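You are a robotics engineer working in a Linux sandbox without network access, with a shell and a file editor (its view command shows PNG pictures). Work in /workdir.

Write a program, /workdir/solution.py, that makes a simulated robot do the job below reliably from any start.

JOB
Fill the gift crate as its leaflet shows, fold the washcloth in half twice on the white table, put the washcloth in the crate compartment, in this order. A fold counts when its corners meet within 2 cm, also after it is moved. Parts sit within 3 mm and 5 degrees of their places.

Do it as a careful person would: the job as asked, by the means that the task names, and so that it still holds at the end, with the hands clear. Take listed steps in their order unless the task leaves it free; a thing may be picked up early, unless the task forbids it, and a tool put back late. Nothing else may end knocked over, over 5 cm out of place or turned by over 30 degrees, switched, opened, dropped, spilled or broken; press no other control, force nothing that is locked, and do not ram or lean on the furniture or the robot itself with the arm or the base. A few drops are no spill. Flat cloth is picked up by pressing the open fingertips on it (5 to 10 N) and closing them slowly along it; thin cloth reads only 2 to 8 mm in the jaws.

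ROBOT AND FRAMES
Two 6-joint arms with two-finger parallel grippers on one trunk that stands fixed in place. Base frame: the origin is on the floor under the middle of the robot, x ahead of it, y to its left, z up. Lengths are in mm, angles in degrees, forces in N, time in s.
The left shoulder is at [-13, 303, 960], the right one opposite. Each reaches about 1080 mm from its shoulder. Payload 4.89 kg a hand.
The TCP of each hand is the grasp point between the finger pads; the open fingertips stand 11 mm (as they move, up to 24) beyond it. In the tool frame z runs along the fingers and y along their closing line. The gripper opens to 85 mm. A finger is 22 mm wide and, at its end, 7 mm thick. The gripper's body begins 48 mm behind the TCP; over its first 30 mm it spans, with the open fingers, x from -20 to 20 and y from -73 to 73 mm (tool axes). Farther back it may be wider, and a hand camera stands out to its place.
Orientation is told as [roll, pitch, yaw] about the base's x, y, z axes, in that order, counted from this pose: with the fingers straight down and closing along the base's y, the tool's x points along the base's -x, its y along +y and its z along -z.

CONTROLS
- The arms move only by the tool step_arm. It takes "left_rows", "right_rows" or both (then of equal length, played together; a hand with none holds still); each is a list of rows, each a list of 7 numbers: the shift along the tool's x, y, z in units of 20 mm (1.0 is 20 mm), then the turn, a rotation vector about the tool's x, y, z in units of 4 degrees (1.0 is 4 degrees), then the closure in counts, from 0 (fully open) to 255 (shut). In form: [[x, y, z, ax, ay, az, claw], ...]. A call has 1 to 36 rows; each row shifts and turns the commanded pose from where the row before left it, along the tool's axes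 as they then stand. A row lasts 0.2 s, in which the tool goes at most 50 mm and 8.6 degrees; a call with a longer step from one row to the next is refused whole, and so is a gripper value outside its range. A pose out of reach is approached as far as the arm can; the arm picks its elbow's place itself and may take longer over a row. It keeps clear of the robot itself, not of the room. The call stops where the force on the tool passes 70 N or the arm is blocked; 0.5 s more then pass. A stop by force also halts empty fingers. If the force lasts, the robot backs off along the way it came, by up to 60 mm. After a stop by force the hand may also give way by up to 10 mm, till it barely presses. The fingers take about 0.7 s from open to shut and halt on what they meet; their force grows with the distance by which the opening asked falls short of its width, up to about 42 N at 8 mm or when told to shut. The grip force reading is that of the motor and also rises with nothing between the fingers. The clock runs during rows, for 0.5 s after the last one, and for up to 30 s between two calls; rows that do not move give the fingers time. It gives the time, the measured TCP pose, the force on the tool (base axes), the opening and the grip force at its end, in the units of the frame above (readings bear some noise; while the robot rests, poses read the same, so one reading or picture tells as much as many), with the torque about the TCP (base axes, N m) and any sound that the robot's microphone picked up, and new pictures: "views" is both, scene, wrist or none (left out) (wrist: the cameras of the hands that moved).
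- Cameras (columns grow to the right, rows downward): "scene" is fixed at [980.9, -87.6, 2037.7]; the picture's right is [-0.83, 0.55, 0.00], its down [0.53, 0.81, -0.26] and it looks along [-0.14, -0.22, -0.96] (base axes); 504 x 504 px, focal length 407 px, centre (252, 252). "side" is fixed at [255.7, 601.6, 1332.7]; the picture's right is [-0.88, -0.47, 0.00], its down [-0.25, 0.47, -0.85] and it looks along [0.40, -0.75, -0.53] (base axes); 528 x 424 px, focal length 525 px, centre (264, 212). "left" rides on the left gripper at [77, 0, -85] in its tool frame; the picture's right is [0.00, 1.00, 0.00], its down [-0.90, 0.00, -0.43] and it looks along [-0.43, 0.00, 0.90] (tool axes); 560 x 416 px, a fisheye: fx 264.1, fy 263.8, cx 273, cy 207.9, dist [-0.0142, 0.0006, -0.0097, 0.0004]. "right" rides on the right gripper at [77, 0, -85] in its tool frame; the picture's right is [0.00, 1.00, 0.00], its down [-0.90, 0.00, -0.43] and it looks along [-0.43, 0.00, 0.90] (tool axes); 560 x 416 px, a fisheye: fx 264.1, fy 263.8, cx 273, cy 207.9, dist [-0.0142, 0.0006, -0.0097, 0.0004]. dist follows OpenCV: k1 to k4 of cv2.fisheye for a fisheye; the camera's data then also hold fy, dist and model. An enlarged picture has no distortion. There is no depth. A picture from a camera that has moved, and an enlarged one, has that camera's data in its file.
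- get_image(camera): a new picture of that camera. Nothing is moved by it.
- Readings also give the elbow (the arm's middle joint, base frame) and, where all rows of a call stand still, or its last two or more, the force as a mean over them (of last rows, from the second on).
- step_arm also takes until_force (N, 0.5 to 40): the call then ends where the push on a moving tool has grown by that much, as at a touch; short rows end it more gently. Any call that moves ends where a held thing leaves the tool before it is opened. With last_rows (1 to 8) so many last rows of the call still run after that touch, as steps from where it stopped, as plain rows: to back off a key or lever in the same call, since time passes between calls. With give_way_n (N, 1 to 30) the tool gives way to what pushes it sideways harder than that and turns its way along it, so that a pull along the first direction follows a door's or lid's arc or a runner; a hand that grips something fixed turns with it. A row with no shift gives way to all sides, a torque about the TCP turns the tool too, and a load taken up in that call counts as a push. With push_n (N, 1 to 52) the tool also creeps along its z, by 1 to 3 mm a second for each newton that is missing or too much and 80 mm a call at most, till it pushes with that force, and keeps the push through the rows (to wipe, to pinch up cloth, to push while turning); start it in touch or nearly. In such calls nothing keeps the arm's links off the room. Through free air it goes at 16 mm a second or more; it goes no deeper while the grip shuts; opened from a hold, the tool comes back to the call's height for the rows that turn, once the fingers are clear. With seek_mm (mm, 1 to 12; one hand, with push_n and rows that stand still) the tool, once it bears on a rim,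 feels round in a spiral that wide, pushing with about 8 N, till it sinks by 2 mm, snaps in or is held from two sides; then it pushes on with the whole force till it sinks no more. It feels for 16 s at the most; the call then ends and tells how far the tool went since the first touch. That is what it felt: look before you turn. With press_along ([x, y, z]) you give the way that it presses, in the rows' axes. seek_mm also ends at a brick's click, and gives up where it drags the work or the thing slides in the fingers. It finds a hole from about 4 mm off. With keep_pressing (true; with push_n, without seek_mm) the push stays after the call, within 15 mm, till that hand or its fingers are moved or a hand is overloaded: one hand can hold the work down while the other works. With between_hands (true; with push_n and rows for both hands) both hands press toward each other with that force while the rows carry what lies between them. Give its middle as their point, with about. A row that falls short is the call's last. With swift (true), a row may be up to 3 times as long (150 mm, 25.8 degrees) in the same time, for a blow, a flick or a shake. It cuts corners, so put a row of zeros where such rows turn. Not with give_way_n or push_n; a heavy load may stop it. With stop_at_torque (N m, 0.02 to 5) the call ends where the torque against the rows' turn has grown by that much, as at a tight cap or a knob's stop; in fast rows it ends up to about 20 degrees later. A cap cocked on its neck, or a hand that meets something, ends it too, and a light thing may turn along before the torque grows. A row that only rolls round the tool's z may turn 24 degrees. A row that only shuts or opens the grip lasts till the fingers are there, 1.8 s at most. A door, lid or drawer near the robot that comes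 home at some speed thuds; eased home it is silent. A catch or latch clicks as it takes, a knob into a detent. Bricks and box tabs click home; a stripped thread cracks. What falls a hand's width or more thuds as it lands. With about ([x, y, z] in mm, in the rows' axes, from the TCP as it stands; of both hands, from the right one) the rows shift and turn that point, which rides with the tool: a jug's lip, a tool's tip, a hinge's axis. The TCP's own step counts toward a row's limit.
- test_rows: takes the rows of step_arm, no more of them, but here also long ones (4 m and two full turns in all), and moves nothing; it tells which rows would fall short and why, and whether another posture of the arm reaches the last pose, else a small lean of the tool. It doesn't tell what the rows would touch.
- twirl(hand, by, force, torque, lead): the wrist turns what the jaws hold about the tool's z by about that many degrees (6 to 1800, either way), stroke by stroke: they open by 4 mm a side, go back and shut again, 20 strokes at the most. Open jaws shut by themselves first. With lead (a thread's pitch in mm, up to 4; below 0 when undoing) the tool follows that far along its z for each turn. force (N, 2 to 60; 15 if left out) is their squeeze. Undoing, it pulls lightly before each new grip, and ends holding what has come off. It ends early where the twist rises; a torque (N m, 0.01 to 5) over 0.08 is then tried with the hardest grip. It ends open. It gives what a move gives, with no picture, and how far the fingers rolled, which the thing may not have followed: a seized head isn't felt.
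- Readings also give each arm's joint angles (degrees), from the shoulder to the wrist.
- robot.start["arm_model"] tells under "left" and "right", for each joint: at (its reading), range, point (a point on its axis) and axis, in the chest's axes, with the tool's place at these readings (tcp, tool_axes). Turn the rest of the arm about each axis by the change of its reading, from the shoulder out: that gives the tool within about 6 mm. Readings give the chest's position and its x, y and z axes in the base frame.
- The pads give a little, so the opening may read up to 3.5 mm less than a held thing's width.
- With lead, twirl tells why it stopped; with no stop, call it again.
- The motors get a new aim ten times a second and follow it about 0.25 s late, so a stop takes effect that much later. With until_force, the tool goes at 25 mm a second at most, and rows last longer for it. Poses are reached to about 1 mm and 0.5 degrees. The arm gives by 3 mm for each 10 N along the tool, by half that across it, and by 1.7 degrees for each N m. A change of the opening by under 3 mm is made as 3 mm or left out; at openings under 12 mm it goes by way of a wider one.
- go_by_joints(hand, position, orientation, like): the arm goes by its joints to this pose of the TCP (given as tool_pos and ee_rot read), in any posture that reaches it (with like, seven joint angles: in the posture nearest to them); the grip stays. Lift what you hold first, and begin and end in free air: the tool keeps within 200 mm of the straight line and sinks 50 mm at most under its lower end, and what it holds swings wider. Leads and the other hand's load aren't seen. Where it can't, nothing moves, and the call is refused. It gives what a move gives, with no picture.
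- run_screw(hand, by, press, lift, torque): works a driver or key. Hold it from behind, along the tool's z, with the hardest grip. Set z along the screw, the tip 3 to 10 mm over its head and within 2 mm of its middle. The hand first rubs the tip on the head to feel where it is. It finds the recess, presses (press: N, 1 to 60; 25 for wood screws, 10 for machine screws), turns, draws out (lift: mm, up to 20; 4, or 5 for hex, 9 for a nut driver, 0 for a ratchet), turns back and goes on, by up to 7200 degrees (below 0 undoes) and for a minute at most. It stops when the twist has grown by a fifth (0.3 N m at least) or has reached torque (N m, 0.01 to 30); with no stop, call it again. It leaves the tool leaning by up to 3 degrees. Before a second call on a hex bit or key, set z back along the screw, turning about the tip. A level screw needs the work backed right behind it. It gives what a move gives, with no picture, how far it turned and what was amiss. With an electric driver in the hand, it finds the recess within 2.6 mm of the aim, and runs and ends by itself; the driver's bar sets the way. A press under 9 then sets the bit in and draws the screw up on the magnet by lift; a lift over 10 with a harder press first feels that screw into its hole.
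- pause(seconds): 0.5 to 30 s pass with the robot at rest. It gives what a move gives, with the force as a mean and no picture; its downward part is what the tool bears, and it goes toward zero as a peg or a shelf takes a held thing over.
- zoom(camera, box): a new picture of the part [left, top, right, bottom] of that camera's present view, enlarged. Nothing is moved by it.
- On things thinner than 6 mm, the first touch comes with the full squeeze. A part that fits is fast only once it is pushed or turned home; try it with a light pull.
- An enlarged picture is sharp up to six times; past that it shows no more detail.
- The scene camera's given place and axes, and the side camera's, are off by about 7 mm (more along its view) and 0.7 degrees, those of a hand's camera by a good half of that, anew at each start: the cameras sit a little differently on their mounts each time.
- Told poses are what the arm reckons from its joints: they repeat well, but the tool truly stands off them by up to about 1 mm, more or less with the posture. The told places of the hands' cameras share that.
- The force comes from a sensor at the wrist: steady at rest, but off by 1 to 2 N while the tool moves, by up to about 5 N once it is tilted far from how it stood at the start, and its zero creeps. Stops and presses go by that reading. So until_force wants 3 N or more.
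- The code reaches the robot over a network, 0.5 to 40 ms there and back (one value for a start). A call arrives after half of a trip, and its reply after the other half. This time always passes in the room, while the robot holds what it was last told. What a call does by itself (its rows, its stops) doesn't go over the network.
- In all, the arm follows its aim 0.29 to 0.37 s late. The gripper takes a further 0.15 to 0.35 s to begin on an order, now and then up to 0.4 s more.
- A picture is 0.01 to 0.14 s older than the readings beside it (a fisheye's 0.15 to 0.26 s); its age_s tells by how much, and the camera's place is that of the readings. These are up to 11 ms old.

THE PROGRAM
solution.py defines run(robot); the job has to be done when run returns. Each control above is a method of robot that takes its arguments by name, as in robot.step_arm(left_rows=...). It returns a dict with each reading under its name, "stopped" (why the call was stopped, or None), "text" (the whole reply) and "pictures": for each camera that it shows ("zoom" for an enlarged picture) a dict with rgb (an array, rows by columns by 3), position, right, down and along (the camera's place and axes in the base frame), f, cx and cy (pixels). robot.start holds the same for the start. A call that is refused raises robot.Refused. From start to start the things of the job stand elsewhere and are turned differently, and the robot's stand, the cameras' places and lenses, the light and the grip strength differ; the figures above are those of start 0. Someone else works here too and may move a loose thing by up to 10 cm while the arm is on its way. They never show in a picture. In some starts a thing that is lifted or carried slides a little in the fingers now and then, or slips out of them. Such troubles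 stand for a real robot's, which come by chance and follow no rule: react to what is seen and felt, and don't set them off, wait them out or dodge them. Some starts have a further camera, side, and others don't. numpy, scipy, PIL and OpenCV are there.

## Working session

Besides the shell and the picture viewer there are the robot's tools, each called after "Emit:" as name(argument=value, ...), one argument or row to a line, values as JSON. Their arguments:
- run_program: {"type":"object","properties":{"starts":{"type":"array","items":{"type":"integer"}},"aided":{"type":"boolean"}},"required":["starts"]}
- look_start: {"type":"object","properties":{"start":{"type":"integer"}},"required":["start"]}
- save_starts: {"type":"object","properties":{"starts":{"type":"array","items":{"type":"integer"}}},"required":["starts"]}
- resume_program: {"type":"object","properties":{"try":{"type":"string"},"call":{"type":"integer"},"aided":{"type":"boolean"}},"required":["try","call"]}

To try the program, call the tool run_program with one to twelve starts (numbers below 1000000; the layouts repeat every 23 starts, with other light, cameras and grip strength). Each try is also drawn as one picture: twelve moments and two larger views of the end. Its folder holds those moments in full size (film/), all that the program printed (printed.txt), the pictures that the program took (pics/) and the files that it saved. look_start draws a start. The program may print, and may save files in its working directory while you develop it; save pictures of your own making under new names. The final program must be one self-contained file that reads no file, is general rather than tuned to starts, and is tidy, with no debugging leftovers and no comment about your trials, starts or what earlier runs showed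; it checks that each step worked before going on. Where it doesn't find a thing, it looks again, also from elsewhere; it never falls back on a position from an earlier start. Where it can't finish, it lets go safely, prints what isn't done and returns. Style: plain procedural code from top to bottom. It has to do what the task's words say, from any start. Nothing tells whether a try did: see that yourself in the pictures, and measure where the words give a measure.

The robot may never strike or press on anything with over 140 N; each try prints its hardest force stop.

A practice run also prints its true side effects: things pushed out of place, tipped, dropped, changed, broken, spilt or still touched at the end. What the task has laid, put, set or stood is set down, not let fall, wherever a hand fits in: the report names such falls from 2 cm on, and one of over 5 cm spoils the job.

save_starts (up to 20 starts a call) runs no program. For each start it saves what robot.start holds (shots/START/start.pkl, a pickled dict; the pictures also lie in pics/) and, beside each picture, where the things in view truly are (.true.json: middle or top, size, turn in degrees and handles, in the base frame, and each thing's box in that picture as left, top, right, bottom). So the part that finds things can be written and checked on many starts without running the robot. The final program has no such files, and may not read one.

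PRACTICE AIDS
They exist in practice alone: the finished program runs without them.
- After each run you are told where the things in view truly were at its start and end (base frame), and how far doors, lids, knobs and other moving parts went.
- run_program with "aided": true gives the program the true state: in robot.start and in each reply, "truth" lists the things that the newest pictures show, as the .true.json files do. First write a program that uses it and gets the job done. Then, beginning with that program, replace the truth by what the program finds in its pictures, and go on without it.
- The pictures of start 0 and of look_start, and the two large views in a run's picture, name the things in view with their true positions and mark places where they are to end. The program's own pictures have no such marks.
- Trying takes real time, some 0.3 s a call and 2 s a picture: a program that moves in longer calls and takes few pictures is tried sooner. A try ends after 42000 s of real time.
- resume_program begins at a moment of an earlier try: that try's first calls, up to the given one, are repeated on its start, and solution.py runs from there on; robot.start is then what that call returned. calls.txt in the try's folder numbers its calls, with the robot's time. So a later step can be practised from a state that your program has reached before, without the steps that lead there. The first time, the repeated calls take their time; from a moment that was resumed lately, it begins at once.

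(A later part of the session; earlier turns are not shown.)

```bash
cd /workdir/dev; cat p/d_see.py p/e_fit.py
```

```text
# ---------------------------------------------------------------- pictures

def view_of(picture, name):
    """A picture with its camera's told pose, its colours and edges, and the state of the hand that took it."""
    view = dict(picture, name=name, told=placed(picture['position']))
    view['told'][:3, :3] = np.transpose([picture['right'], picture['down'], picture['along']])
    if name in HANDS:
        view.update(tool=measured(name), width=now[name + '_grip_width'])
    rgb = cv2.GaussianBlur(picture['rgb'].astype(np.float32), (0, 0), 0.6) + 4
    if name not in white:
        pixels = rgb[::3, ::3][rgb[::3, ::3].max(2) < 250]
        white[name] = np.median(pixels[pixels.min(1) > np.percentile(pixels.min(1), 75)], axis=0)
    rgb /= white[name]
    red, blue = np.log(rgb[..., 0] / rgb[..., 1]), np.log(rgb[..., 2] / rgb[..., 1])
    view.update(hue=np.degrees(np.arctan2(blue, red)), strength=np.hypot(red, blue) * (rgb.max(2) > 0.16))
    view['red'] = cv2.GaussianBlur(red, (0, 0), 1)
    if name not in wood and coloured(view, 'crate').mean() > 0.02:
        wood[name] = np.median(red[coloured(view, 'crate') > 0])
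    root = np.sqrt(rgb)
    view['tones'] = np.dstack([root.mean(2), 2 * (root[..., 0] - root[..., 1]), 2 * (root[..., 2] - root[..., 1])])
    return view


def look(robot, name):
    if name in HANDS:
        robot.pause(seconds=0.5)
    now.update(robot.get_image(camera=name))
    return view_of(now['pictures'][name], name)


def coloured(view, name):
    low, high, least = COLOUR[name]
    mask = ((view['hue'] - low) % 360 < high - low) & (view['strength'] > least)
    if name == 'dish':
        mask &= view['red'] > 1.3 * wood.get(view['name'], 0)
    return mask.astype(np.float32)


def eye(view):
    return view['told'] @ mount.get(view['name'], np.eye(4))


def project(view, points):
    x, y, z = np.moveaxis(carried(np.linalg.inv(eye(view)), points), -1, 0)
    if 'dist' in view:
        radius = np.hypot(x, y) + 1e-9
        angle = np.minimum(np.arctan2(radius, z), 1.4)
        scale = angle * np.polyval([*view['dist'][::-1], 1], angle ** 2) / radius
    else:
        scale = 1 / np.maximum(z, 1)
    return np.stack([view['cx'] + view['f'] * x * scale, view['cy'] + view.get('fy', view['f']) * y * scale], -1)


def sample(image, pixels):
    flat = pixels.reshape(-1, pixels.shape[-2], 2).astype(np.float32)
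    values = cv2.remap(image, flat[..., 0], flat[..., 1], cv2.INTER_LINEAR)
    return values.reshape(pixels.shape[:-1] + image.shape[2:])


def in_sight(view, points):
    """Which points lie inside the picture and not behind the camera's own gripper."""
    pixels = project(view, points)
    height, width = view['rgb'].shape[:2]
    seen = (np.abs(pixels - [width / 2, height / 2]) < [width / 2 - 5, height / 2 - 5]).all(-1)
    if 'dist' in view:
        seen &= np.linalg.norm(pixels - [view['cx'], view['cy']], axis=-1) < view['f']
    if 'tool' in view:
        to_tool = np.linalg.inv(view['tool'])
        origin = carried(to_tool, eye(view)[:3, 3])
        rays = carried(to_tool, points) - origin
        for plane in (12, 0, -12):
            share = (plane - origin[0]) / np.minimum(rays[..., 0], -1e-6)
            y, z = origin[1] + share * rays[..., 1], origin[2] + share * rays[..., 2]
            finger = (np.abs(y) > view['width'] / 2 - 1) & (z < tip_length(view['width']) + 2)
            finger &= np.abs(y) < view['width'] / 2 + 14 + 0.9 * (tip_length(view['width']) - z)
            seen &= ~((share < 1.02) & (finger | (z < -36)))
    return seen


# ---------------------------------------------------------------- shapes, as edge points with a direction each

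def line(a, b, pitch):
    a, b = np.array(a, float), np.array(b, float)
    count = max(2, int(np.linalg.norm(b - a) / pitch))
    points = a + (b - a) * ((np.arange(count) + 0.5) / count)[:, None]
    return np.hstack([points, np.tile(unit(b - a), (count, 1))])


def oblong(x0, x1, y0, y1, z, pitch):
    corners = [(x0, y0, z), (x1, y0, z), (x1, y1, z), (x0, y1, z)]
    return np.vstack([line(corners[i - 1], corners[i], pitch) for i in range(4)])


def ring(x, y, z, radius, pitch):
    count = int(2 * np.pi * radius / pitch)
    angle = 2 * np.pi * np.arange(count) / count
    cos, sin = np.cos(angle), np.sin(angle)
    return np.column_stack([x + radius * cos, y + radius * sin, z + 0 * cos, -sin, cos, 0 * cos])


def box_edges(x, y, height, origin, outline_only):
    """The edges of a box that can be seen from the origin."""
    centre, half = np.array([0, 0, height / 2]), np.array([x, y, height]) / 2
    edges = []
    for i, j, k in ((0, 1, 2), (1, 2, 0), (2, 0, 1)):
        for a in (-1, 1):
            for b in (-1, 1):
                faces = int(a * (origin - centre)[i] > half[i]) + int(b * (origin - centre)[j] > half[j])
                if faces == 1 or faces == 2 and not outline_only:
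                    middle = centre + a * half * np.eye(3)[i] + b * half * np.eye(3)[j]
                    edges.append(line(middle - (half[k] - 2) * np.eye(3)[k], middle + (half[k] - 2) * np.eye(3)[k], 3))
    return np.vstack(edges)


def drum_edges(drums, origin):
    """The edges of stacked cylinders (bottom, top, radius) that can be seen from the origin."""
    edges = []
    distance = np.hypot(*origin[:2])
    for drum in drums:
        bottom, top, radius = drum
        low, high = ring(0, 0, bottom, radius, 2.5), ring(0, 0, top, radius, 2.5)
        near = low[:, :2] @ origin[:2] > radius ** 2
        if drum is drums[-1]:
            shown = near | (origin[2] > top)
        else:
            shown = ~near & (origin[2] > top)
            for z in drums[-1][:2]:
                ray = high[:, :2] + (origin[:2] - high[:, :2]) * (z - top) / max(origin[2] - top, 1)
                shown &= np.hypot(*ray.T) > drums[-1][2] + 1
        edges += [low[near | (bottom == 0 > origin[2])], high[shown]]
        if distance > radius * 1.2:
            for side in (-1, 1):
                foot = radius * toward(heading(origin) + side * np.degrees(np.arccos(radius / distance)))
                edges.append(line(foot + UP * bottom, foot + UP * top, 2.5 * np.linalg.norm(origin) / distance))
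    return np.vstack(edges)


def edges_of(name, origin):
    """A thing's edges in its own axes, as far as they can be seen from the origin."""
    if name in DRUMS:
        return drum_edges(DRUMS[name], origin)
    if name == 'soap':
        return box_edges(70.6, 43.6, 24.2, origin, True)
    if name == 'dish':
        return np.vstack([box_edges(90, 56, 20, origin, False), oblong(-37, 37, -23.5, 23.5, 20, 3)])
    pockets = [ring(*SEAT[part][:2], 20, SIZE[part][0] / 2 + 1, 5) for part in DRUMS]
    return np.vstack([oblong(-100, 100, -180, 180, 34, 9), oblong(-94, 94, -174, 174, 34, 9), oblong(-69, -11, -120, -28, 20, 5),
                      line((-90, -20, 26), (90, -20, 26), 9), line((-90, -15, 26), (90, -15, 26), 9), *pockets])


def skin_of(name, origin):
    """Points on a thing that show its colour to the origin."""
    if name in ('jar', 'vial'):
        points = np.vstack([ring(0, 0, z, SIZE[name][0] / 2, 5) for z in (3, 8, 36, 41)])[:, :3]
        points = points[unit(origin - points) @ UP < 0.985]
        points = points[np.einsum('ij,ij->i', unit(points * [1, 1, 0]), unit(origin - points)) > 0.17]
        shoulder = ring(0, 0, 46, 12, 3)[:, :3]
        return points if name == 'jar' else np.vstack([points, shoulder[shoulder[:, :2] @ origin[:2] > 0]])
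    x, y, height = (200, 360, 20) if name == 'crate' else SIZE[name]
    share = 0.33 if name == 'tablet' else 0.42
    return np.array([(a * x * share, b * y * share, height) for a in np.linspace(-1, 1, 5) for b in np.linspace(-1, 1, 5)])


def finger_edges(width):
    """The outline of both open fingertips as the hand's camera sees it, in tool axes."""
    edges = []
    for side in (-1, 1):
        inner, outer, tip = side * width / 2, side * (width / 2 + 6), tip_length(width)
        edges += [line((11, inner + side, tip), (11, outer, tip), 0.8), line((10, inner, tip), (-10, inner, tip), 1.5),
                  line((-11, inner, tip - 2), (-11, inner, tip - 30), 2)]
    return np.vstack(edges)

# ---------------------------------------------------------------- fitting shapes to pictures

def normals_of(view, edges):
    pixels = project(view, edges[..., :3])
    along = unit(project(view, edges[..., :3] + 0.5 * edges[..., 3:]) - pixels)
    return pixels, along[..., ::-1] * [1, -1]


def nearest_edges(view, edges, reach):
    """Looks across each edge point for the picture's own edge: its normal, where it lies on that, and its weight."""
    pixels, normals = normals_of(view, edges)
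    offsets = np.arange(-reach - 1, reach + 1.01, 0.5)
    across = pixels[:, None] + offsets[:, None] * normals[:, None]
    profile = sum(sample(view['tones'], across + side * normals[:, None, ::-1] * [1, -1]) for side in (-1, 0, 1)) / 3
    slope = np.linalg.norm(profile[:, 2:] - profile[:, :-2], axis=2)
    peaks = (slope[:, 1:-1] >= slope[:, :-2]) & (slope[:, 1:-1] >= slope[:, 2:])
    best = np.argmax(peaks * slope[:, 1:-1] * np.exp(-(offsets[2:-2] / reach) ** 2), axis=1) + 1
    rows = np.arange(len(best))
    before, top, after = slope[rows, best - 1], slope[rows, best], slope[rows, best + 1]
    offset = offsets[1:-1][best] + 0.25 * (after - before) / np.maximum(2 * top - before - after, 1e-6)
    weight = np.clip((top - 0.006) / 0.025, 0, 1) * peaks.any(1)
    return normals, np.einsum('ij,ij->i', normals, pixels) + np.clip(offset, -reach, reach), weight


def moved_edges(pose, edges):
    return np.hstack([carried(pose, edges[:, :3]), edges[:, 3:] @ pose[:3, :3].T])


def adjust(sights, spread, reaches):
    """Finds the unknowns for which sights(unknowns), a list of (view, edges), lie on the pictures' edges.

    Gives the unknowns and the share of the edge points that found their edge.
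    """
    unknowns = np.zeros(len(spread))
    for reach in reaches:
        found = [nearest_edges(view, edges, reach) for view, edges in sights(unknowns)]
        weight = np.concatenate([each[2] for each in found])

        def misses(values):
            return np.concatenate([np.einsum('ij,ij->i', normals, project(view, edges[:, :3])) - offsets
                                   for (view, edges), (normals, offsets, _) in zip(sights(values), found)])

        miss = misses(unknowns)
        slopes = np.transpose([(misses(unknowns + 0.01 * axis) - miss) / 0.01 for axis in np.eye(len(spread))])
        step = np.zeros(len(spread))
        for _ in range(6):
            trust = weight / (1 + ((miss + slopes @ step) / (reach / 4)) ** 2) ** 2
            prior = np.diag(1 / np.square(spread))
            step = -np.linalg.solve(slopes.T * trust @ slopes + prior, slopes.T * trust @ miss + prior @ unknowns)
        unknowns = unknowns + step
    return unknowns, np.mean((np.abs(miss + slopes @ step) < 1) & (weight > 0.3))


def shifted(pose, plane, change):
    """The pose after a shift in the plane's x and y and a turn about its z."""
    return plane @ placed([change[0], change[1], 0], (0, 0, change[2])) @ np.linalg.inv(plane) @ pose


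def solids(apart_from):
    """The crate's pieces and the parts as boxes: the pose of the middle, the half size, and the corners' radius."""
    boxes = [(world['crate'] @ placed([(x0 + x1) / 2, (y0 + y1) / 2, top / 2]), np.array([x1 - x0, y1 - y0, top]) / 2, 0)
             for x0, x1, y0, y1, top in (CRATE if 'crate' in world else ())]
    for name, size in SIZE.items():
        if name in world and name != apart_from:
            boxes.append((world[name] @ placed(UP * size[2] / 2), np.array(size) / 2, size[0] / 2 * (name in DRUMS)))
    return boxes


def visible(view, name, pose):
    """Those edge and skin points of a thing at that pose which nothing hides from the view."""
    origin = eye(view)[:3, 3]
    local = carried(np.linalg.inv(pose), origin)
    edges, skin = edges_of(name, local), skin_of(name, local)
    points = carried(pose, np.vstack([edges[:, :3], skin]))
    seen = in_sight(view, points)
    for middle, half, rounding in solids(name)[len(CRATE) * (name == 'crate'):]:
        start = carried(np.linalg.inv(middle), origin)
        rays = carried(np.linalg.inv(middle), points) - start + 1e-9
        bounds = np.sort([(side * (half - 0.5 - 0.1 * rounding * (1 - UP)) - start) / rays for side in (-1, 1)], axis=0)
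        seen &= bounds[0].max(1) > np.minimum(bounds[1].min(1), 1)
    return edges[seen[:len(edges)]], skin[seen[len(edges):]]


def colour_at(view, name, pixels):
    return sample(coloured(view, name), pixels).mean(-1) if pixels.shape[-2] > 3 else np.full(pixels.shape[:-2], 0.4)


def refine(view, name, pose, plane, spread):
    edges, skin = visible(view, name, pose)
    if len(edges) < 20:
        return pose, 0.0
    change, share = adjust(lambda values: [(view, moved_edges(shifted(pose, plane, values), edges))], spread, (3, 2, 2))
    pose = shifted(pose, plane, change)
    return pose, share * min(1.0, 3 * colour_at(view, name, project(view, carried(pose, skin))))


def fit(view, name, pose, span, turns=(0,), plane=None):
    """Seeks a thing within span (one, or one per axis) of a pose, in a plane that is level if none is given.

    Gives its pose and how well it fits, from 0 to 1.
    """
    span = np.broadcast_to(span, 2)
    plane = placed(pose[:3, 3]) if plane is None else plane
    if 'tensor' not in view:
        across, down = (cv2.Sobel(view['tones'], cv2.CV_32F, *order, scale=0.25) for order in ((1, 0), (0, 1)))
        view['tensor'] = cv2.GaussianBlur(np.dstack([(a * b).sum(2) for a, b in ((across, across), (across, down), (down, down))]), (0, 0), 0.8)
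    pitch = max(span.max() / 24, 1.6 * np.linalg.norm(pose[:3, 3] - eye(view)[:3, 3]) / view['f'])
    shifts = np.stack(np.meshgrid(*[pitch * np.arange(-count, count + 1) for count in span // pitch]), -1).reshape(-1, 2)

    def tracks(points):
        slopes = [(project(view, points + 5 * axis) - project(view, points - 5 * axis)) / 10 for axis in plane[:3, :2].T]
        return project(view, points) + shifts[:, :1, None] * slopes[0] + shifts[:, 1:, None] * slopes[1]

    trials = []
    for turn in turns:
        turned = shifted(pose, plane, (0, 0, turn))
        edges, skin = visible(view, name, turned)
        if len(edges) >= 20:
            edges = moved_edges(turned, edges)[::1 + len(edges) // 160]
            x, y = normals_of(view, edges)[1].T
            slope = (sample(view['tensor'], tracks(edges[:, :3])) * np.column_stack([x * x, 2 * x * y, y * y])).sum(2)
            score = np.tanh(np.sqrt(np.abs(slope)) / 0.05).mean(1) + 0.5 * colour_at(view, name, tracks(carried(turned, skin)))
            trials.append(np.column_stack([score, shifts, np.full(len(score), turn)]))
    trials = np.vstack(trials or [np.zeros((1, 4))])
    spread = (*np.clip(span, 0.01, 3), 2 if len(turns) > 1 else 0.01)
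    fits = [refine(view, name, pose, plane, spread)]
    while len(trials) and len(fits) < 4:
        best = trials[trials[:, 0].argmax(), 1:]
        fits.append(refine(view, name, shifted(pose, plane, best), plane, spread))
        trials = trials[np.linalg.norm(trials[:, 1:3] - best[:2], axis=1) > 2.5 * pitch]
    return max(fits, key=lambda each: each[1])


def plan_view(view, name, middle, half, height, pitch):
    """A level grid round a middle, and how much of the thing's colour the picture shows at each of its points."""
    x, y = np.meshgrid(np.arange(-half[0], half[0], pitch), np.arange(-half[1], half[1], pitch))
    grid = np.stack([middle[0] + x, middle[1] + y, TABLE + height + 0 * x], -1)
    return grid, sample(coloured(view, name), project(view, grid)) * in_sight(view, grid).astype(np.float32)


def densest(grid, share, radius):
    """The middle and long axis of the patch of that radius with the most colour, and how full it is."""
    density = cv2.GaussianBlur(share, (0, 0), 0.5 * radius / (grid[0, 1, 0] - grid[0, 0, 0]))
    middle = grid.reshape(-1, 3)[density.argmax(), :2]
    if density.max() < 0.03:
        return middle, 0.0, 0.0
    for _ in range(4):
        points = grid[(share > 0.3) & (np.linalg.norm(grid[..., :2] - middle, axis=2) < 1.15 * radius), :2]
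        if len(points) < 3:
            return middle, 0.0, 0.0
        middle = points.mean(0)
    return middle, heading(np.linalg.eigh(np.cov(points.T))[1][:, 1]), density.max()


def note_crate(pose):
    world['crate'] = pose
    world.update({name: pose @ seat for name, seat in seated.items()})


def spot_crate(view):
    """Seeks a patch of the crate's colour and size anywhere on the table. If it is the crate, its pose is kept."""
    grid, share = plan_view(view, 'crate', (850, -250), (360, 600), 25, 5)
    cells = 5 * np.moveaxis(np.mgrid[-48:49, -48:49][::-1], 0, -1)
    patches = []
    for angle in range(-90, 90, 5):
        beyond = np.maximum(np.abs(cells @ toward(angle)[:2]) - 102, np.abs(cells @ toward(angle + 90)[:2]) - 182)
        score = cv2.filter2D(share, -1, np.float32(beyond < 25) * np.where(beyond < 0, 1, -1.0), borderType=cv2.BORDER_CONSTANT)
        patches.append((score.max(), angle, *grid.reshape(-1, 3)[score.argmax(), :2]))
    _, angle, x, y = max(patches)
    trials = [fit(view, 'crate', placed([x, y, TABLE], (0, 0, angle + turn)), 20, np.arange(-4.5, 5, 1.5)) for turn in (0, 180)]
    pose, quality = max(trials, key=lambda trial: trial[1])
    LOG('crate', view['name'], pose[:2, 3], heading(pose[:, 0]), [t[1] for t in trials])
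    if quality > 0.55:
        note_crate(pose)
    return quality > 0.55


def spot(view, name):
    """Seeks a part on the table or in the crate. If it is seen, its pose is kept."""
    length, width, height = SIZE[name]
    zone = world['crate'][:3, 3] + [-60, 110, 0]
    middle, angle, full = densest(*plan_view(view, name, zone, (200, 450), min(height, 40) / 2, 3), length * 0.6)
    if full == 0:
        return False
    turns = (0,) if name in DRUMS else np.arange(-15, 16, 3)
    pose, quality = fit(view, name, placed([*middle, TABLE], (0, 0, angle)), 26 if name in DRUMS else 12, turns)
    LOG('spot', name, view['name'], pose[:3, 3], round(heading(pose[:, 0]), 1), 'full %.2f q %.2f' % (full, quality))
    if quality > 0.4:
        world[name] = pose
    return quality > 0.4


def calibrate(hand, views):
    """Finds how the hand's camera sits on its mount, from its open fingers and, if it is in the views, the crate."""
    crate = world['crate']
    shapes = [visible(view, 'crate', crate)[0] for view in views[1:]]

    def sights(values):
        edges = [moved_edges(views[0]['tool'], finger_edges(views[0]['width']))]
        edges += [moved_edges(shifted(crate, crate, values[6:]), shape) for shape in shapes]
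        undo = np.linalg.inv(placed(values[:3], values[3:6]))
        return [(view, moved_edges(eye(view) @ undo @ np.linalg.inv(eye(view)), each)) for view, each in zip(views, edges)]

    values, share = adjust(sights, (4, 4, 4, 0.4, 0.4, 0.4, 5, 5, 2), (4, 3, 3, 2, 2, 2) if shapes else (20, 14, 8, 4, 2, 2))
    mount[hand] = mount.get(hand, np.eye(4)) @ placed(values[:3], values[3:6])
    world['crate'] = shifted(crate, crate, values[6:])
    return share
```

```bash
cd /workdir/dev; cat p/f_plan.py p/g_parts.py
```

```text
# ---------------------------------------------------------------- planning

def clearance(points, apart_from=None):
    """The least distance from the points to the table, the crate, the leaflet behind it and the parts."""
    offset = points - world['crate'][:3, 3]
    gaps = [offset[:, 2].min(), (125 + 0.5 * offset[:, 2] - offset[:, 0]).min()]
    for middle, half, rounding in solids(apart_from):
        beyond = np.abs(carried(np.linalg.inv(middle), points)) - half + rounding * (1 - UP)
        flat = np.linalg.norm(np.maximum(beyond[:, :2], 0), axis=1) + np.minimum(beyond[:, :2].max(1), 0) - rounding
        gaps.append(np.where((flat > 0) & (beyond[:, 2] > 0), np.hypot(flat, beyond[:, 2]), np.maximum(flat, beyond[:, 2])).min())
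    return min(gaps)


def body_points(name):
    return np.array([(a, b, c) for a in (-0.5, 0, 0.5) for b in (-0.5, 0, 0.5) for c in (0, 1)]) * SIZE[name]


def grip_width(name, spin):
    return SIZE[name][1 if spin % 180 == 0 else 0]


def grasp(name, spin, tilt):
    """The tool's frame in the part's axes: turned by spin about the part's upright, and tilted about the closing line."""
    lean = np.radians(abs(tilt))
    beyond = np.clip((GRIP_AT[name] - 9.5 - 11 * np.sin(lean)) / np.cos(lean), 2, 13)
    matrix = frame(tip_pose(UP * GRIP_AT[name], spin, 0, tilt, grip_width(name, spin)))
    return matrix @ placed(UP * beyond)


def room_for(name, tool, width):
    """How well the right hand fits at a place: its clearance, or below zero where it cannot go."""
    pose = pose_of(tool)
    if abs(pose[4]) > 4 or abs(pose[5]) > 50 or not reachable('right', pose) or not reachable('right', pose + 60 * RISE):
        return -1.0
    return min(clearance(carried(tool, hand_points(width)), name), 9) - 0.004 * abs(pose[3])


def best_grasp(name, goal):
    """The best way to take a part and set it at the goal: tool frame at the part, the part's goal, and the grip's width."""
    best = (-np.inf, None)
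    families = [range(0, 360, 15)] if name in DRUMS else [(0, 180), (90, 270)] if name == 'soap' else [(0, 180)]
    for spins in families:
        width = grip_width(name, spins[0])
        for tilt in (0, 15, -15, 30, -30, 45, -45):
            take, spin = max((room_for(name, world[name] @ grasp(name, spin, tilt), min(width + 16, 85)), spin) for spin in spins)
            leave, other = max((room_for(name, goal @ grasp(name, spin, tilt), width + 7), spin) for spin in spins)
            score = take + leave - 0.1 * abs(tilt) - 0.1 * width
            if take > 2.5 and leave > 1 and score > best[0]:
                best = (score, (world[name] @ grasp(name, spin, tilt), other - spin, width), (spin, tilt, take, leave))
    LOG('grasp', name, best[0], best[2:] )
    return best[1]


def seat_of(name):
    if name == 'soap':
        return world['crate'] @ seated['dish'] @ placed(UP * 14)
    return world['crate'] @ placed(SEAT[name], (0, 0, 90))


def free_spot(name):
    """A place in front of the crate with the most room round it."""
    spots = [placed(world['crate'][:3, 3] + [-170, y, 0], (0, 0, 90)) for y in range(-60, 260, 20)]
    return max(spots, key=lambda spot: clearance(carried(spot, ring(0, 0, 0, 45, 10)[:, :3]) + 19 * UP, name) + clearance(carried(spot, [[0, 0, 60]]), name))


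def travel_rise(name, held, start, end):
    """The lowest level over the table at which a held part clears everything between two of its poses."""
    points = np.vstack([carried(held, body_points(name)), hand_points(SIZE[name][1])])
    for level in range(30, 100, 6):
        lifted = [pose + RISE * (TABLE + level - carried(frame(pose) @ held, body_points(name))[:, 2].min()) for pose in (start, end)]
        way = [off_wall('right', lifted[0] + share * (lifted[1] - lifted[0])) for share in np.linspace(0, 1, 16)]
        if min(clearance(carried(frame(pose), points), name) for pose in way) > 10:
            break
    return lifted


# ---------------------------------------------------------------- looking round

def go_over(robot, hand, pose, level=880, **options):
    """Takes an empty hand to a pose by way of a level that clears everything on the table."""
    way = [here(hand), np.array(pose, float)]
    way[1:1] = [end + RISE * (level - end[2]) for end in way if end[2] < level - 3]
    return move(robot, *[{hand: leg} for leg in way[1:]], step=45, **options)


def viewpoint(hand, target, yaw, distance, least_tilt=0):
    """A pose within reach from which the hand's camera has the target in the free part of its picture."""
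    for tilt in range(least_tilt, 50, 5):
        pose = np.array([0, 0, 0, yaw, 0, tilt], float)
        pose[:3] = target - carried(frame(pose), np.array([77, 0, -85]) + distance * np.array([-0.26, 0, 0.966]))
        if arm_layout(hand, pose)[0] < STRETCH - 10:
            break
    return pose


def look_at(robot, hand, target, yaw, distance, least_tilt=0):
    go_over(robot, hand, viewpoint(hand, target, yaw, distance, least_tilt), level=865, width=85)
    return look(robot, hand)


def find_crate(robot):
    if spot_crate(look(robot, 'scene')):
        return
    for target in ((880, -350), (880, -200), (800, -450)):
        if spot_crate(look_at(robot, 'right', np.array([*target, TABLE]), 0, 430, 5)):
            return
    raise RuntimeError('the crate is not to be seen')


def track_crate(view):
    """Updates the crate's pose from a close picture."""
    pose, quality = fit(view, 'crate', world['crate'], 12, np.arange(-4, 5, 2))
    LOG('track crate', pose[:2, 3], round(heading(pose[:, 0]), 2), 'q %.2f' % quality, TRC(pose))
    if quality > 0.45:
        note_crate(pose)
    return quality > 0.45


def find_part(robot, name):
    for offset, yaw in (((-120, -60), 0), ((-60, -200), -50), ((-120, 230), 0), ((-40, -60), 60), ((-100, 120), -60)):
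        if spot(look_at(robot, 'right', world['crate'][:3, 3] + [*offset, 0], yaw, 300, 10), name):
            return
    raise RuntimeError('the %s is not to be seen' % name)


def survey(robot):
    """Finds the crate, calibrates the right hand's camera on it, and notes where the parts stand."""
    for _ in range(3):
        find_crate(robot)
        views = [look_at(robot, 'right', world['crate'][:3, 3] + [-50, 0, 0], 0, 380, 5)]
        mount.pop('right', None)
        calibrate('right', views)
        if not spot_crate(views[0]):
            continue
        views += [look_at(robot, 'right', world['crate'][:3, 3] + [-35, -60, 20], yaw, 260) for yaw in (80, -80)]
        quality = calibrate('right', views[:1] + views)
        LOG('calibrated', quality, mount['right'][:3, 3], Rotation.from_matrix(mount['right'][:3, :3]).as_rotvec(degrees=True).round(2).tolist(), world['crate'][:2, 3], heading(world['crate'][:, 0]))
        if quality > 0.65:
            for name in SIZE:
                if not any(spot(view, name) for view in views):
                    find_part(robot, name)
            return
    raise RuntimeError('the crate cannot be measured')


# ---------------------------------------------------------------- filling the crate

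def drag_clear(robot, name):
    """Draws a part that the fingers do not fit round into the open, with the shut fingertips on its top."""
    top = carried(world[name], UP * (SIZE[name][2] - 6 * (name == 'dish')))
    start, outline = world[name], carried(world[name], body_points(name)) * (1 - UP) + UP * (TABLE + 19)

    def merit(way):
        world[name] = placed(way) @ start
        front, right = (outline + way - world['crate'][:3, 3])[:, :2].min(0)
        room = min(min(clearance(outline + share * way, name) for share in (0.25, 0.5, 0.75, 1)), front + 240, right + WALL - 15)
        return min(room, 15) + 30 * (room > 0 and best_grasp(name, free_spot(name)) is not None) - 0.05 * (way[0] + np.linalg.norm(way))

    way = max((length * toward(angle) for length in (40, 80, 120) for angle in range(0, 360, 30)), key=merit)
    world[name] = start
    poses = [tip_pose(top + 3 * UP, yaw, 0, tilt) for tilt in (0, 15, 30) for yaw in range(-90, 91, 15)]
    pose = max(poses, key=lambda pose: room_for(name, frame(pose), 0) - 0.05 * pose[5])
    LOG('DRAG', name, way, pose)
    go_over(robot, 'right', pose + 12 * RISE, width=0)
    move(robot, {'right': pose - 10 * RISE}, step=2, until_force=3)
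    move(robot, {'right': here('right') + [*way, 0, 0, 0]}, step=5, push_n=6, press_along=[float(value) for value in -measured('right')[2, :3]])
    move(robot, {'right': here('right') + 60 * RISE}, step=20)
    del world[name]


def approach(robot, name):
    """Brings the open hand over a part and looks again, till the part is where the hand expects it.

    Gives the grasp, and the free spot to go by if no one grasp serves at both ends.
    """
    for _ in range(8):
        if name not in world:
            find_part(robot, name)
        plan, stopover = best_grasp(name, seat_of(name)), None
        if plan is None:
            stopover = free_spot(name)
            plan = best_grasp(name, stopover)
        if plan is None and np.all(np.abs(carried(np.linalg.inv(world['crate']), world[name][:3, 3]))[:2] < (100, 180)):
            break
        if plan is None:
            drag_clear(robot, name)
            continue
        tool, spin, width = plan
        go_over(robot, 'right', pose_of(tool) + RISE * (SIZE[name][2] - GRIP_AT[name] + 40), width=min(width + 16, 85))
        view, expected = look(robot, 'right'), world.pop(name)
        pose, quality = fit(view, name, expected, 14, (0,) if name in DRUMS else np.arange(-9, 10, 3))
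        LOG('close', name, pose[:3, 3], round(heading(pose[:, 0]), 1), 'q %.2f' % quality, TR(name, pose))
        if quality > 0.45:
            world[name] = pose
            tool = pose @ np.linalg.inv(expected) @ tool
            if room_for(name, tool, min(width + 16, 85)) > 1.5:
                return tool, spin, width, stopover
        else:
            spot(view, name)
    raise RuntimeError('the %s cannot be reached' % name)


def take(robot, name, tool, width):
    """Grips the part. Tells whether the grip reads right."""
    pose = pose_of(tool)
    move(robot, {'right': np.array([*pose[:2], here('right')[2], *pose[3:]])})
    if not move(robot, {'right': pose}, step=5, until_force=6):
        return False
    move(robot, {'right': pose})
    grip(robot, ['right'], width - 9)
    return holds(width)


def holds(width):
    return -5 < now['right_grip_width'] - width < 3


def lower(robot, pose):
    """Lowers the right hand till what it holds bears on something. Gives how far over the pose that is."""
    if move(robot, {'right': pose + 18 * RISE}, step=5, until_force=5):
        move(robot, {'right': pose + 15 * RISE})
        move(robot, {'right': pose - 2 * RISE}, step=1.5, until_force=3)
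    LOG('lowered, above %.1f' % (here('right')[2] - pose[2]))
    return here('right')[2] - pose[2]


def feel_in(robot, pose, idle):
    """Slides a part that bears on the rim in a widening spiral under a light push, till it sinks."""
    rim = here('right')[2]
    down = [float(value) for value in -measured('right')[2, :3]]
    if MODE == 2:
        now.update(robot.step_arm(right_rows=[[0, 0, 0, 0, 0, 0, closure(jaws['right'])]] * 4, push_n=8, seek_mm=5, press_along=down))
        LOG('SEEK', now['stopped'], 'above %.1f' % (here('right')[2] - pose[2]))
        return here('right')[2] - pose[2]
    for turns in np.arange(0, 4, 0.5):
        level = here('right')[2]
        legs = [{'right': np.array([*(pose[:3] + (0.8 + each) * toward(360 * each))[:2], level, *pose[3:]])} for each in turns + np.arange(0.1, 0.55, 0.1)]
        move(robot, *legs, step=0.7, push_n=max(1, (3, 5)[MODE] + idle), press_along=down)
        if here('right')[2] < rim - 4 or now['stopped']:
            break
    LOG('FELT', turns, 'above %.1f' % (here('right')[2] - pose[2]))
    return here('right')[2] - pose[2]


def shift_part(robot, name):
    """Takes the part once and sets it down. Tells whether it was taken to its seat."""
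    tool, spin, width, stopover = approach(robot, name)
    held = np.linalg.inv(tool) @ world[name]
    turned = placed((0, 0, 0), (0, 0, spin)) @ np.linalg.inv(held)
    holding = take(robot, name, tool, width)
    if holding:
        lifted, over = travel_rise(name, held, here('right'), pose_of((seat_of(name) if stopover is None else stopover) @ turned))
        holding = move(robot, {'right': lifted}, {'right': over}, step=22) and holds(width)
    del world[name]
    if holding and stopover is None:
        track_crate(look(robot, 'right'))
        pose, idle = pose_of(seat_of(name) @ turned), now['right_force'][2]
        pose[:3] += OFFSET * toward(np.random.default_rng().uniform(0, 360))
        if lower(robot, pose) > 2.5 and holds(width):
            feel_in(robot, pose, idle)
    elif holding:
        lower(robot, pose_of(stopover @ turned))
        world[name] = stopover
    grip(robot, ['right'], min(max(width + 7, jaws['right']), 85))
    move(robot, {'right': here('right') + RISE * max(20, 850 - here('right')[2])}, step=20)
    return holding and stopover is None


def check_seat(robot, name):
    """Looks from two sides whether the part sits down in its seat, and notes it if so."""
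    equations, offsets, turns = [], [], []
    for yaw in sorted((-42, 42), key=lambda yaw: abs(yaw - aim['right'][3])):
        view = look_at(robot, 'right', seat_of(name)[:3, 3], yaw, 220, 20)
        track_crate(view)
        pose, quality = fit(view, name, seat_of(name), 9, (0,) if name in DRUMS else np.arange(-6, 7, 3))
        LOG('seat view', name, 'q %.2f' % quality, (np.linalg.inv(seat_of(name)) @ pose)[:2, 3], TR(name, pose))
        if quality < 0.4:
            return False
        camera = carried(np.linalg.inv(seat_of(name)), eye(view)[:3, 3])
        equations += [[1, 0, -camera[0] / camera[2]], [0, 1, -camera[1] / camera[2]]]
        offsets += list((np.linalg.inv(seat_of(name)) @ pose)[:2, 3])
        turns.append(heading((np.linalg.inv(seat_of(name)) @ pose)[:, 0]))
    x, y, height = np.linalg.lstsq(equations, offsets, rcond=None)[0]
    LOG('SEATED?', name, np.array([x, y, height, np.mean(turns)]), 'true-seat', TR(name, seat_of(name)))
    if np.hypot(x, y) > 3.5 or height > 3 or abs(np.mean(turns)) > 4:
        world[name] = seat_of(name) @ placed((x, y, height), (0, 0, np.mean(turns)))
        return False
    x, y = np.clip([x, y], -1, 1)
    seated[name] = np.linalg.inv(world['crate']) @ seat_of(name) @ placed((x, y, 0), (0, 0, np.mean(turns)))
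    world[name] = world['crate'] @ seated[name]
    return True


def put_part(robot, name):
    for _ in range(6):
        if shift_part(robot, name) and check_seat(robot, name):
            return
    raise RuntimeError('the %s does not go into its place' % name)
```

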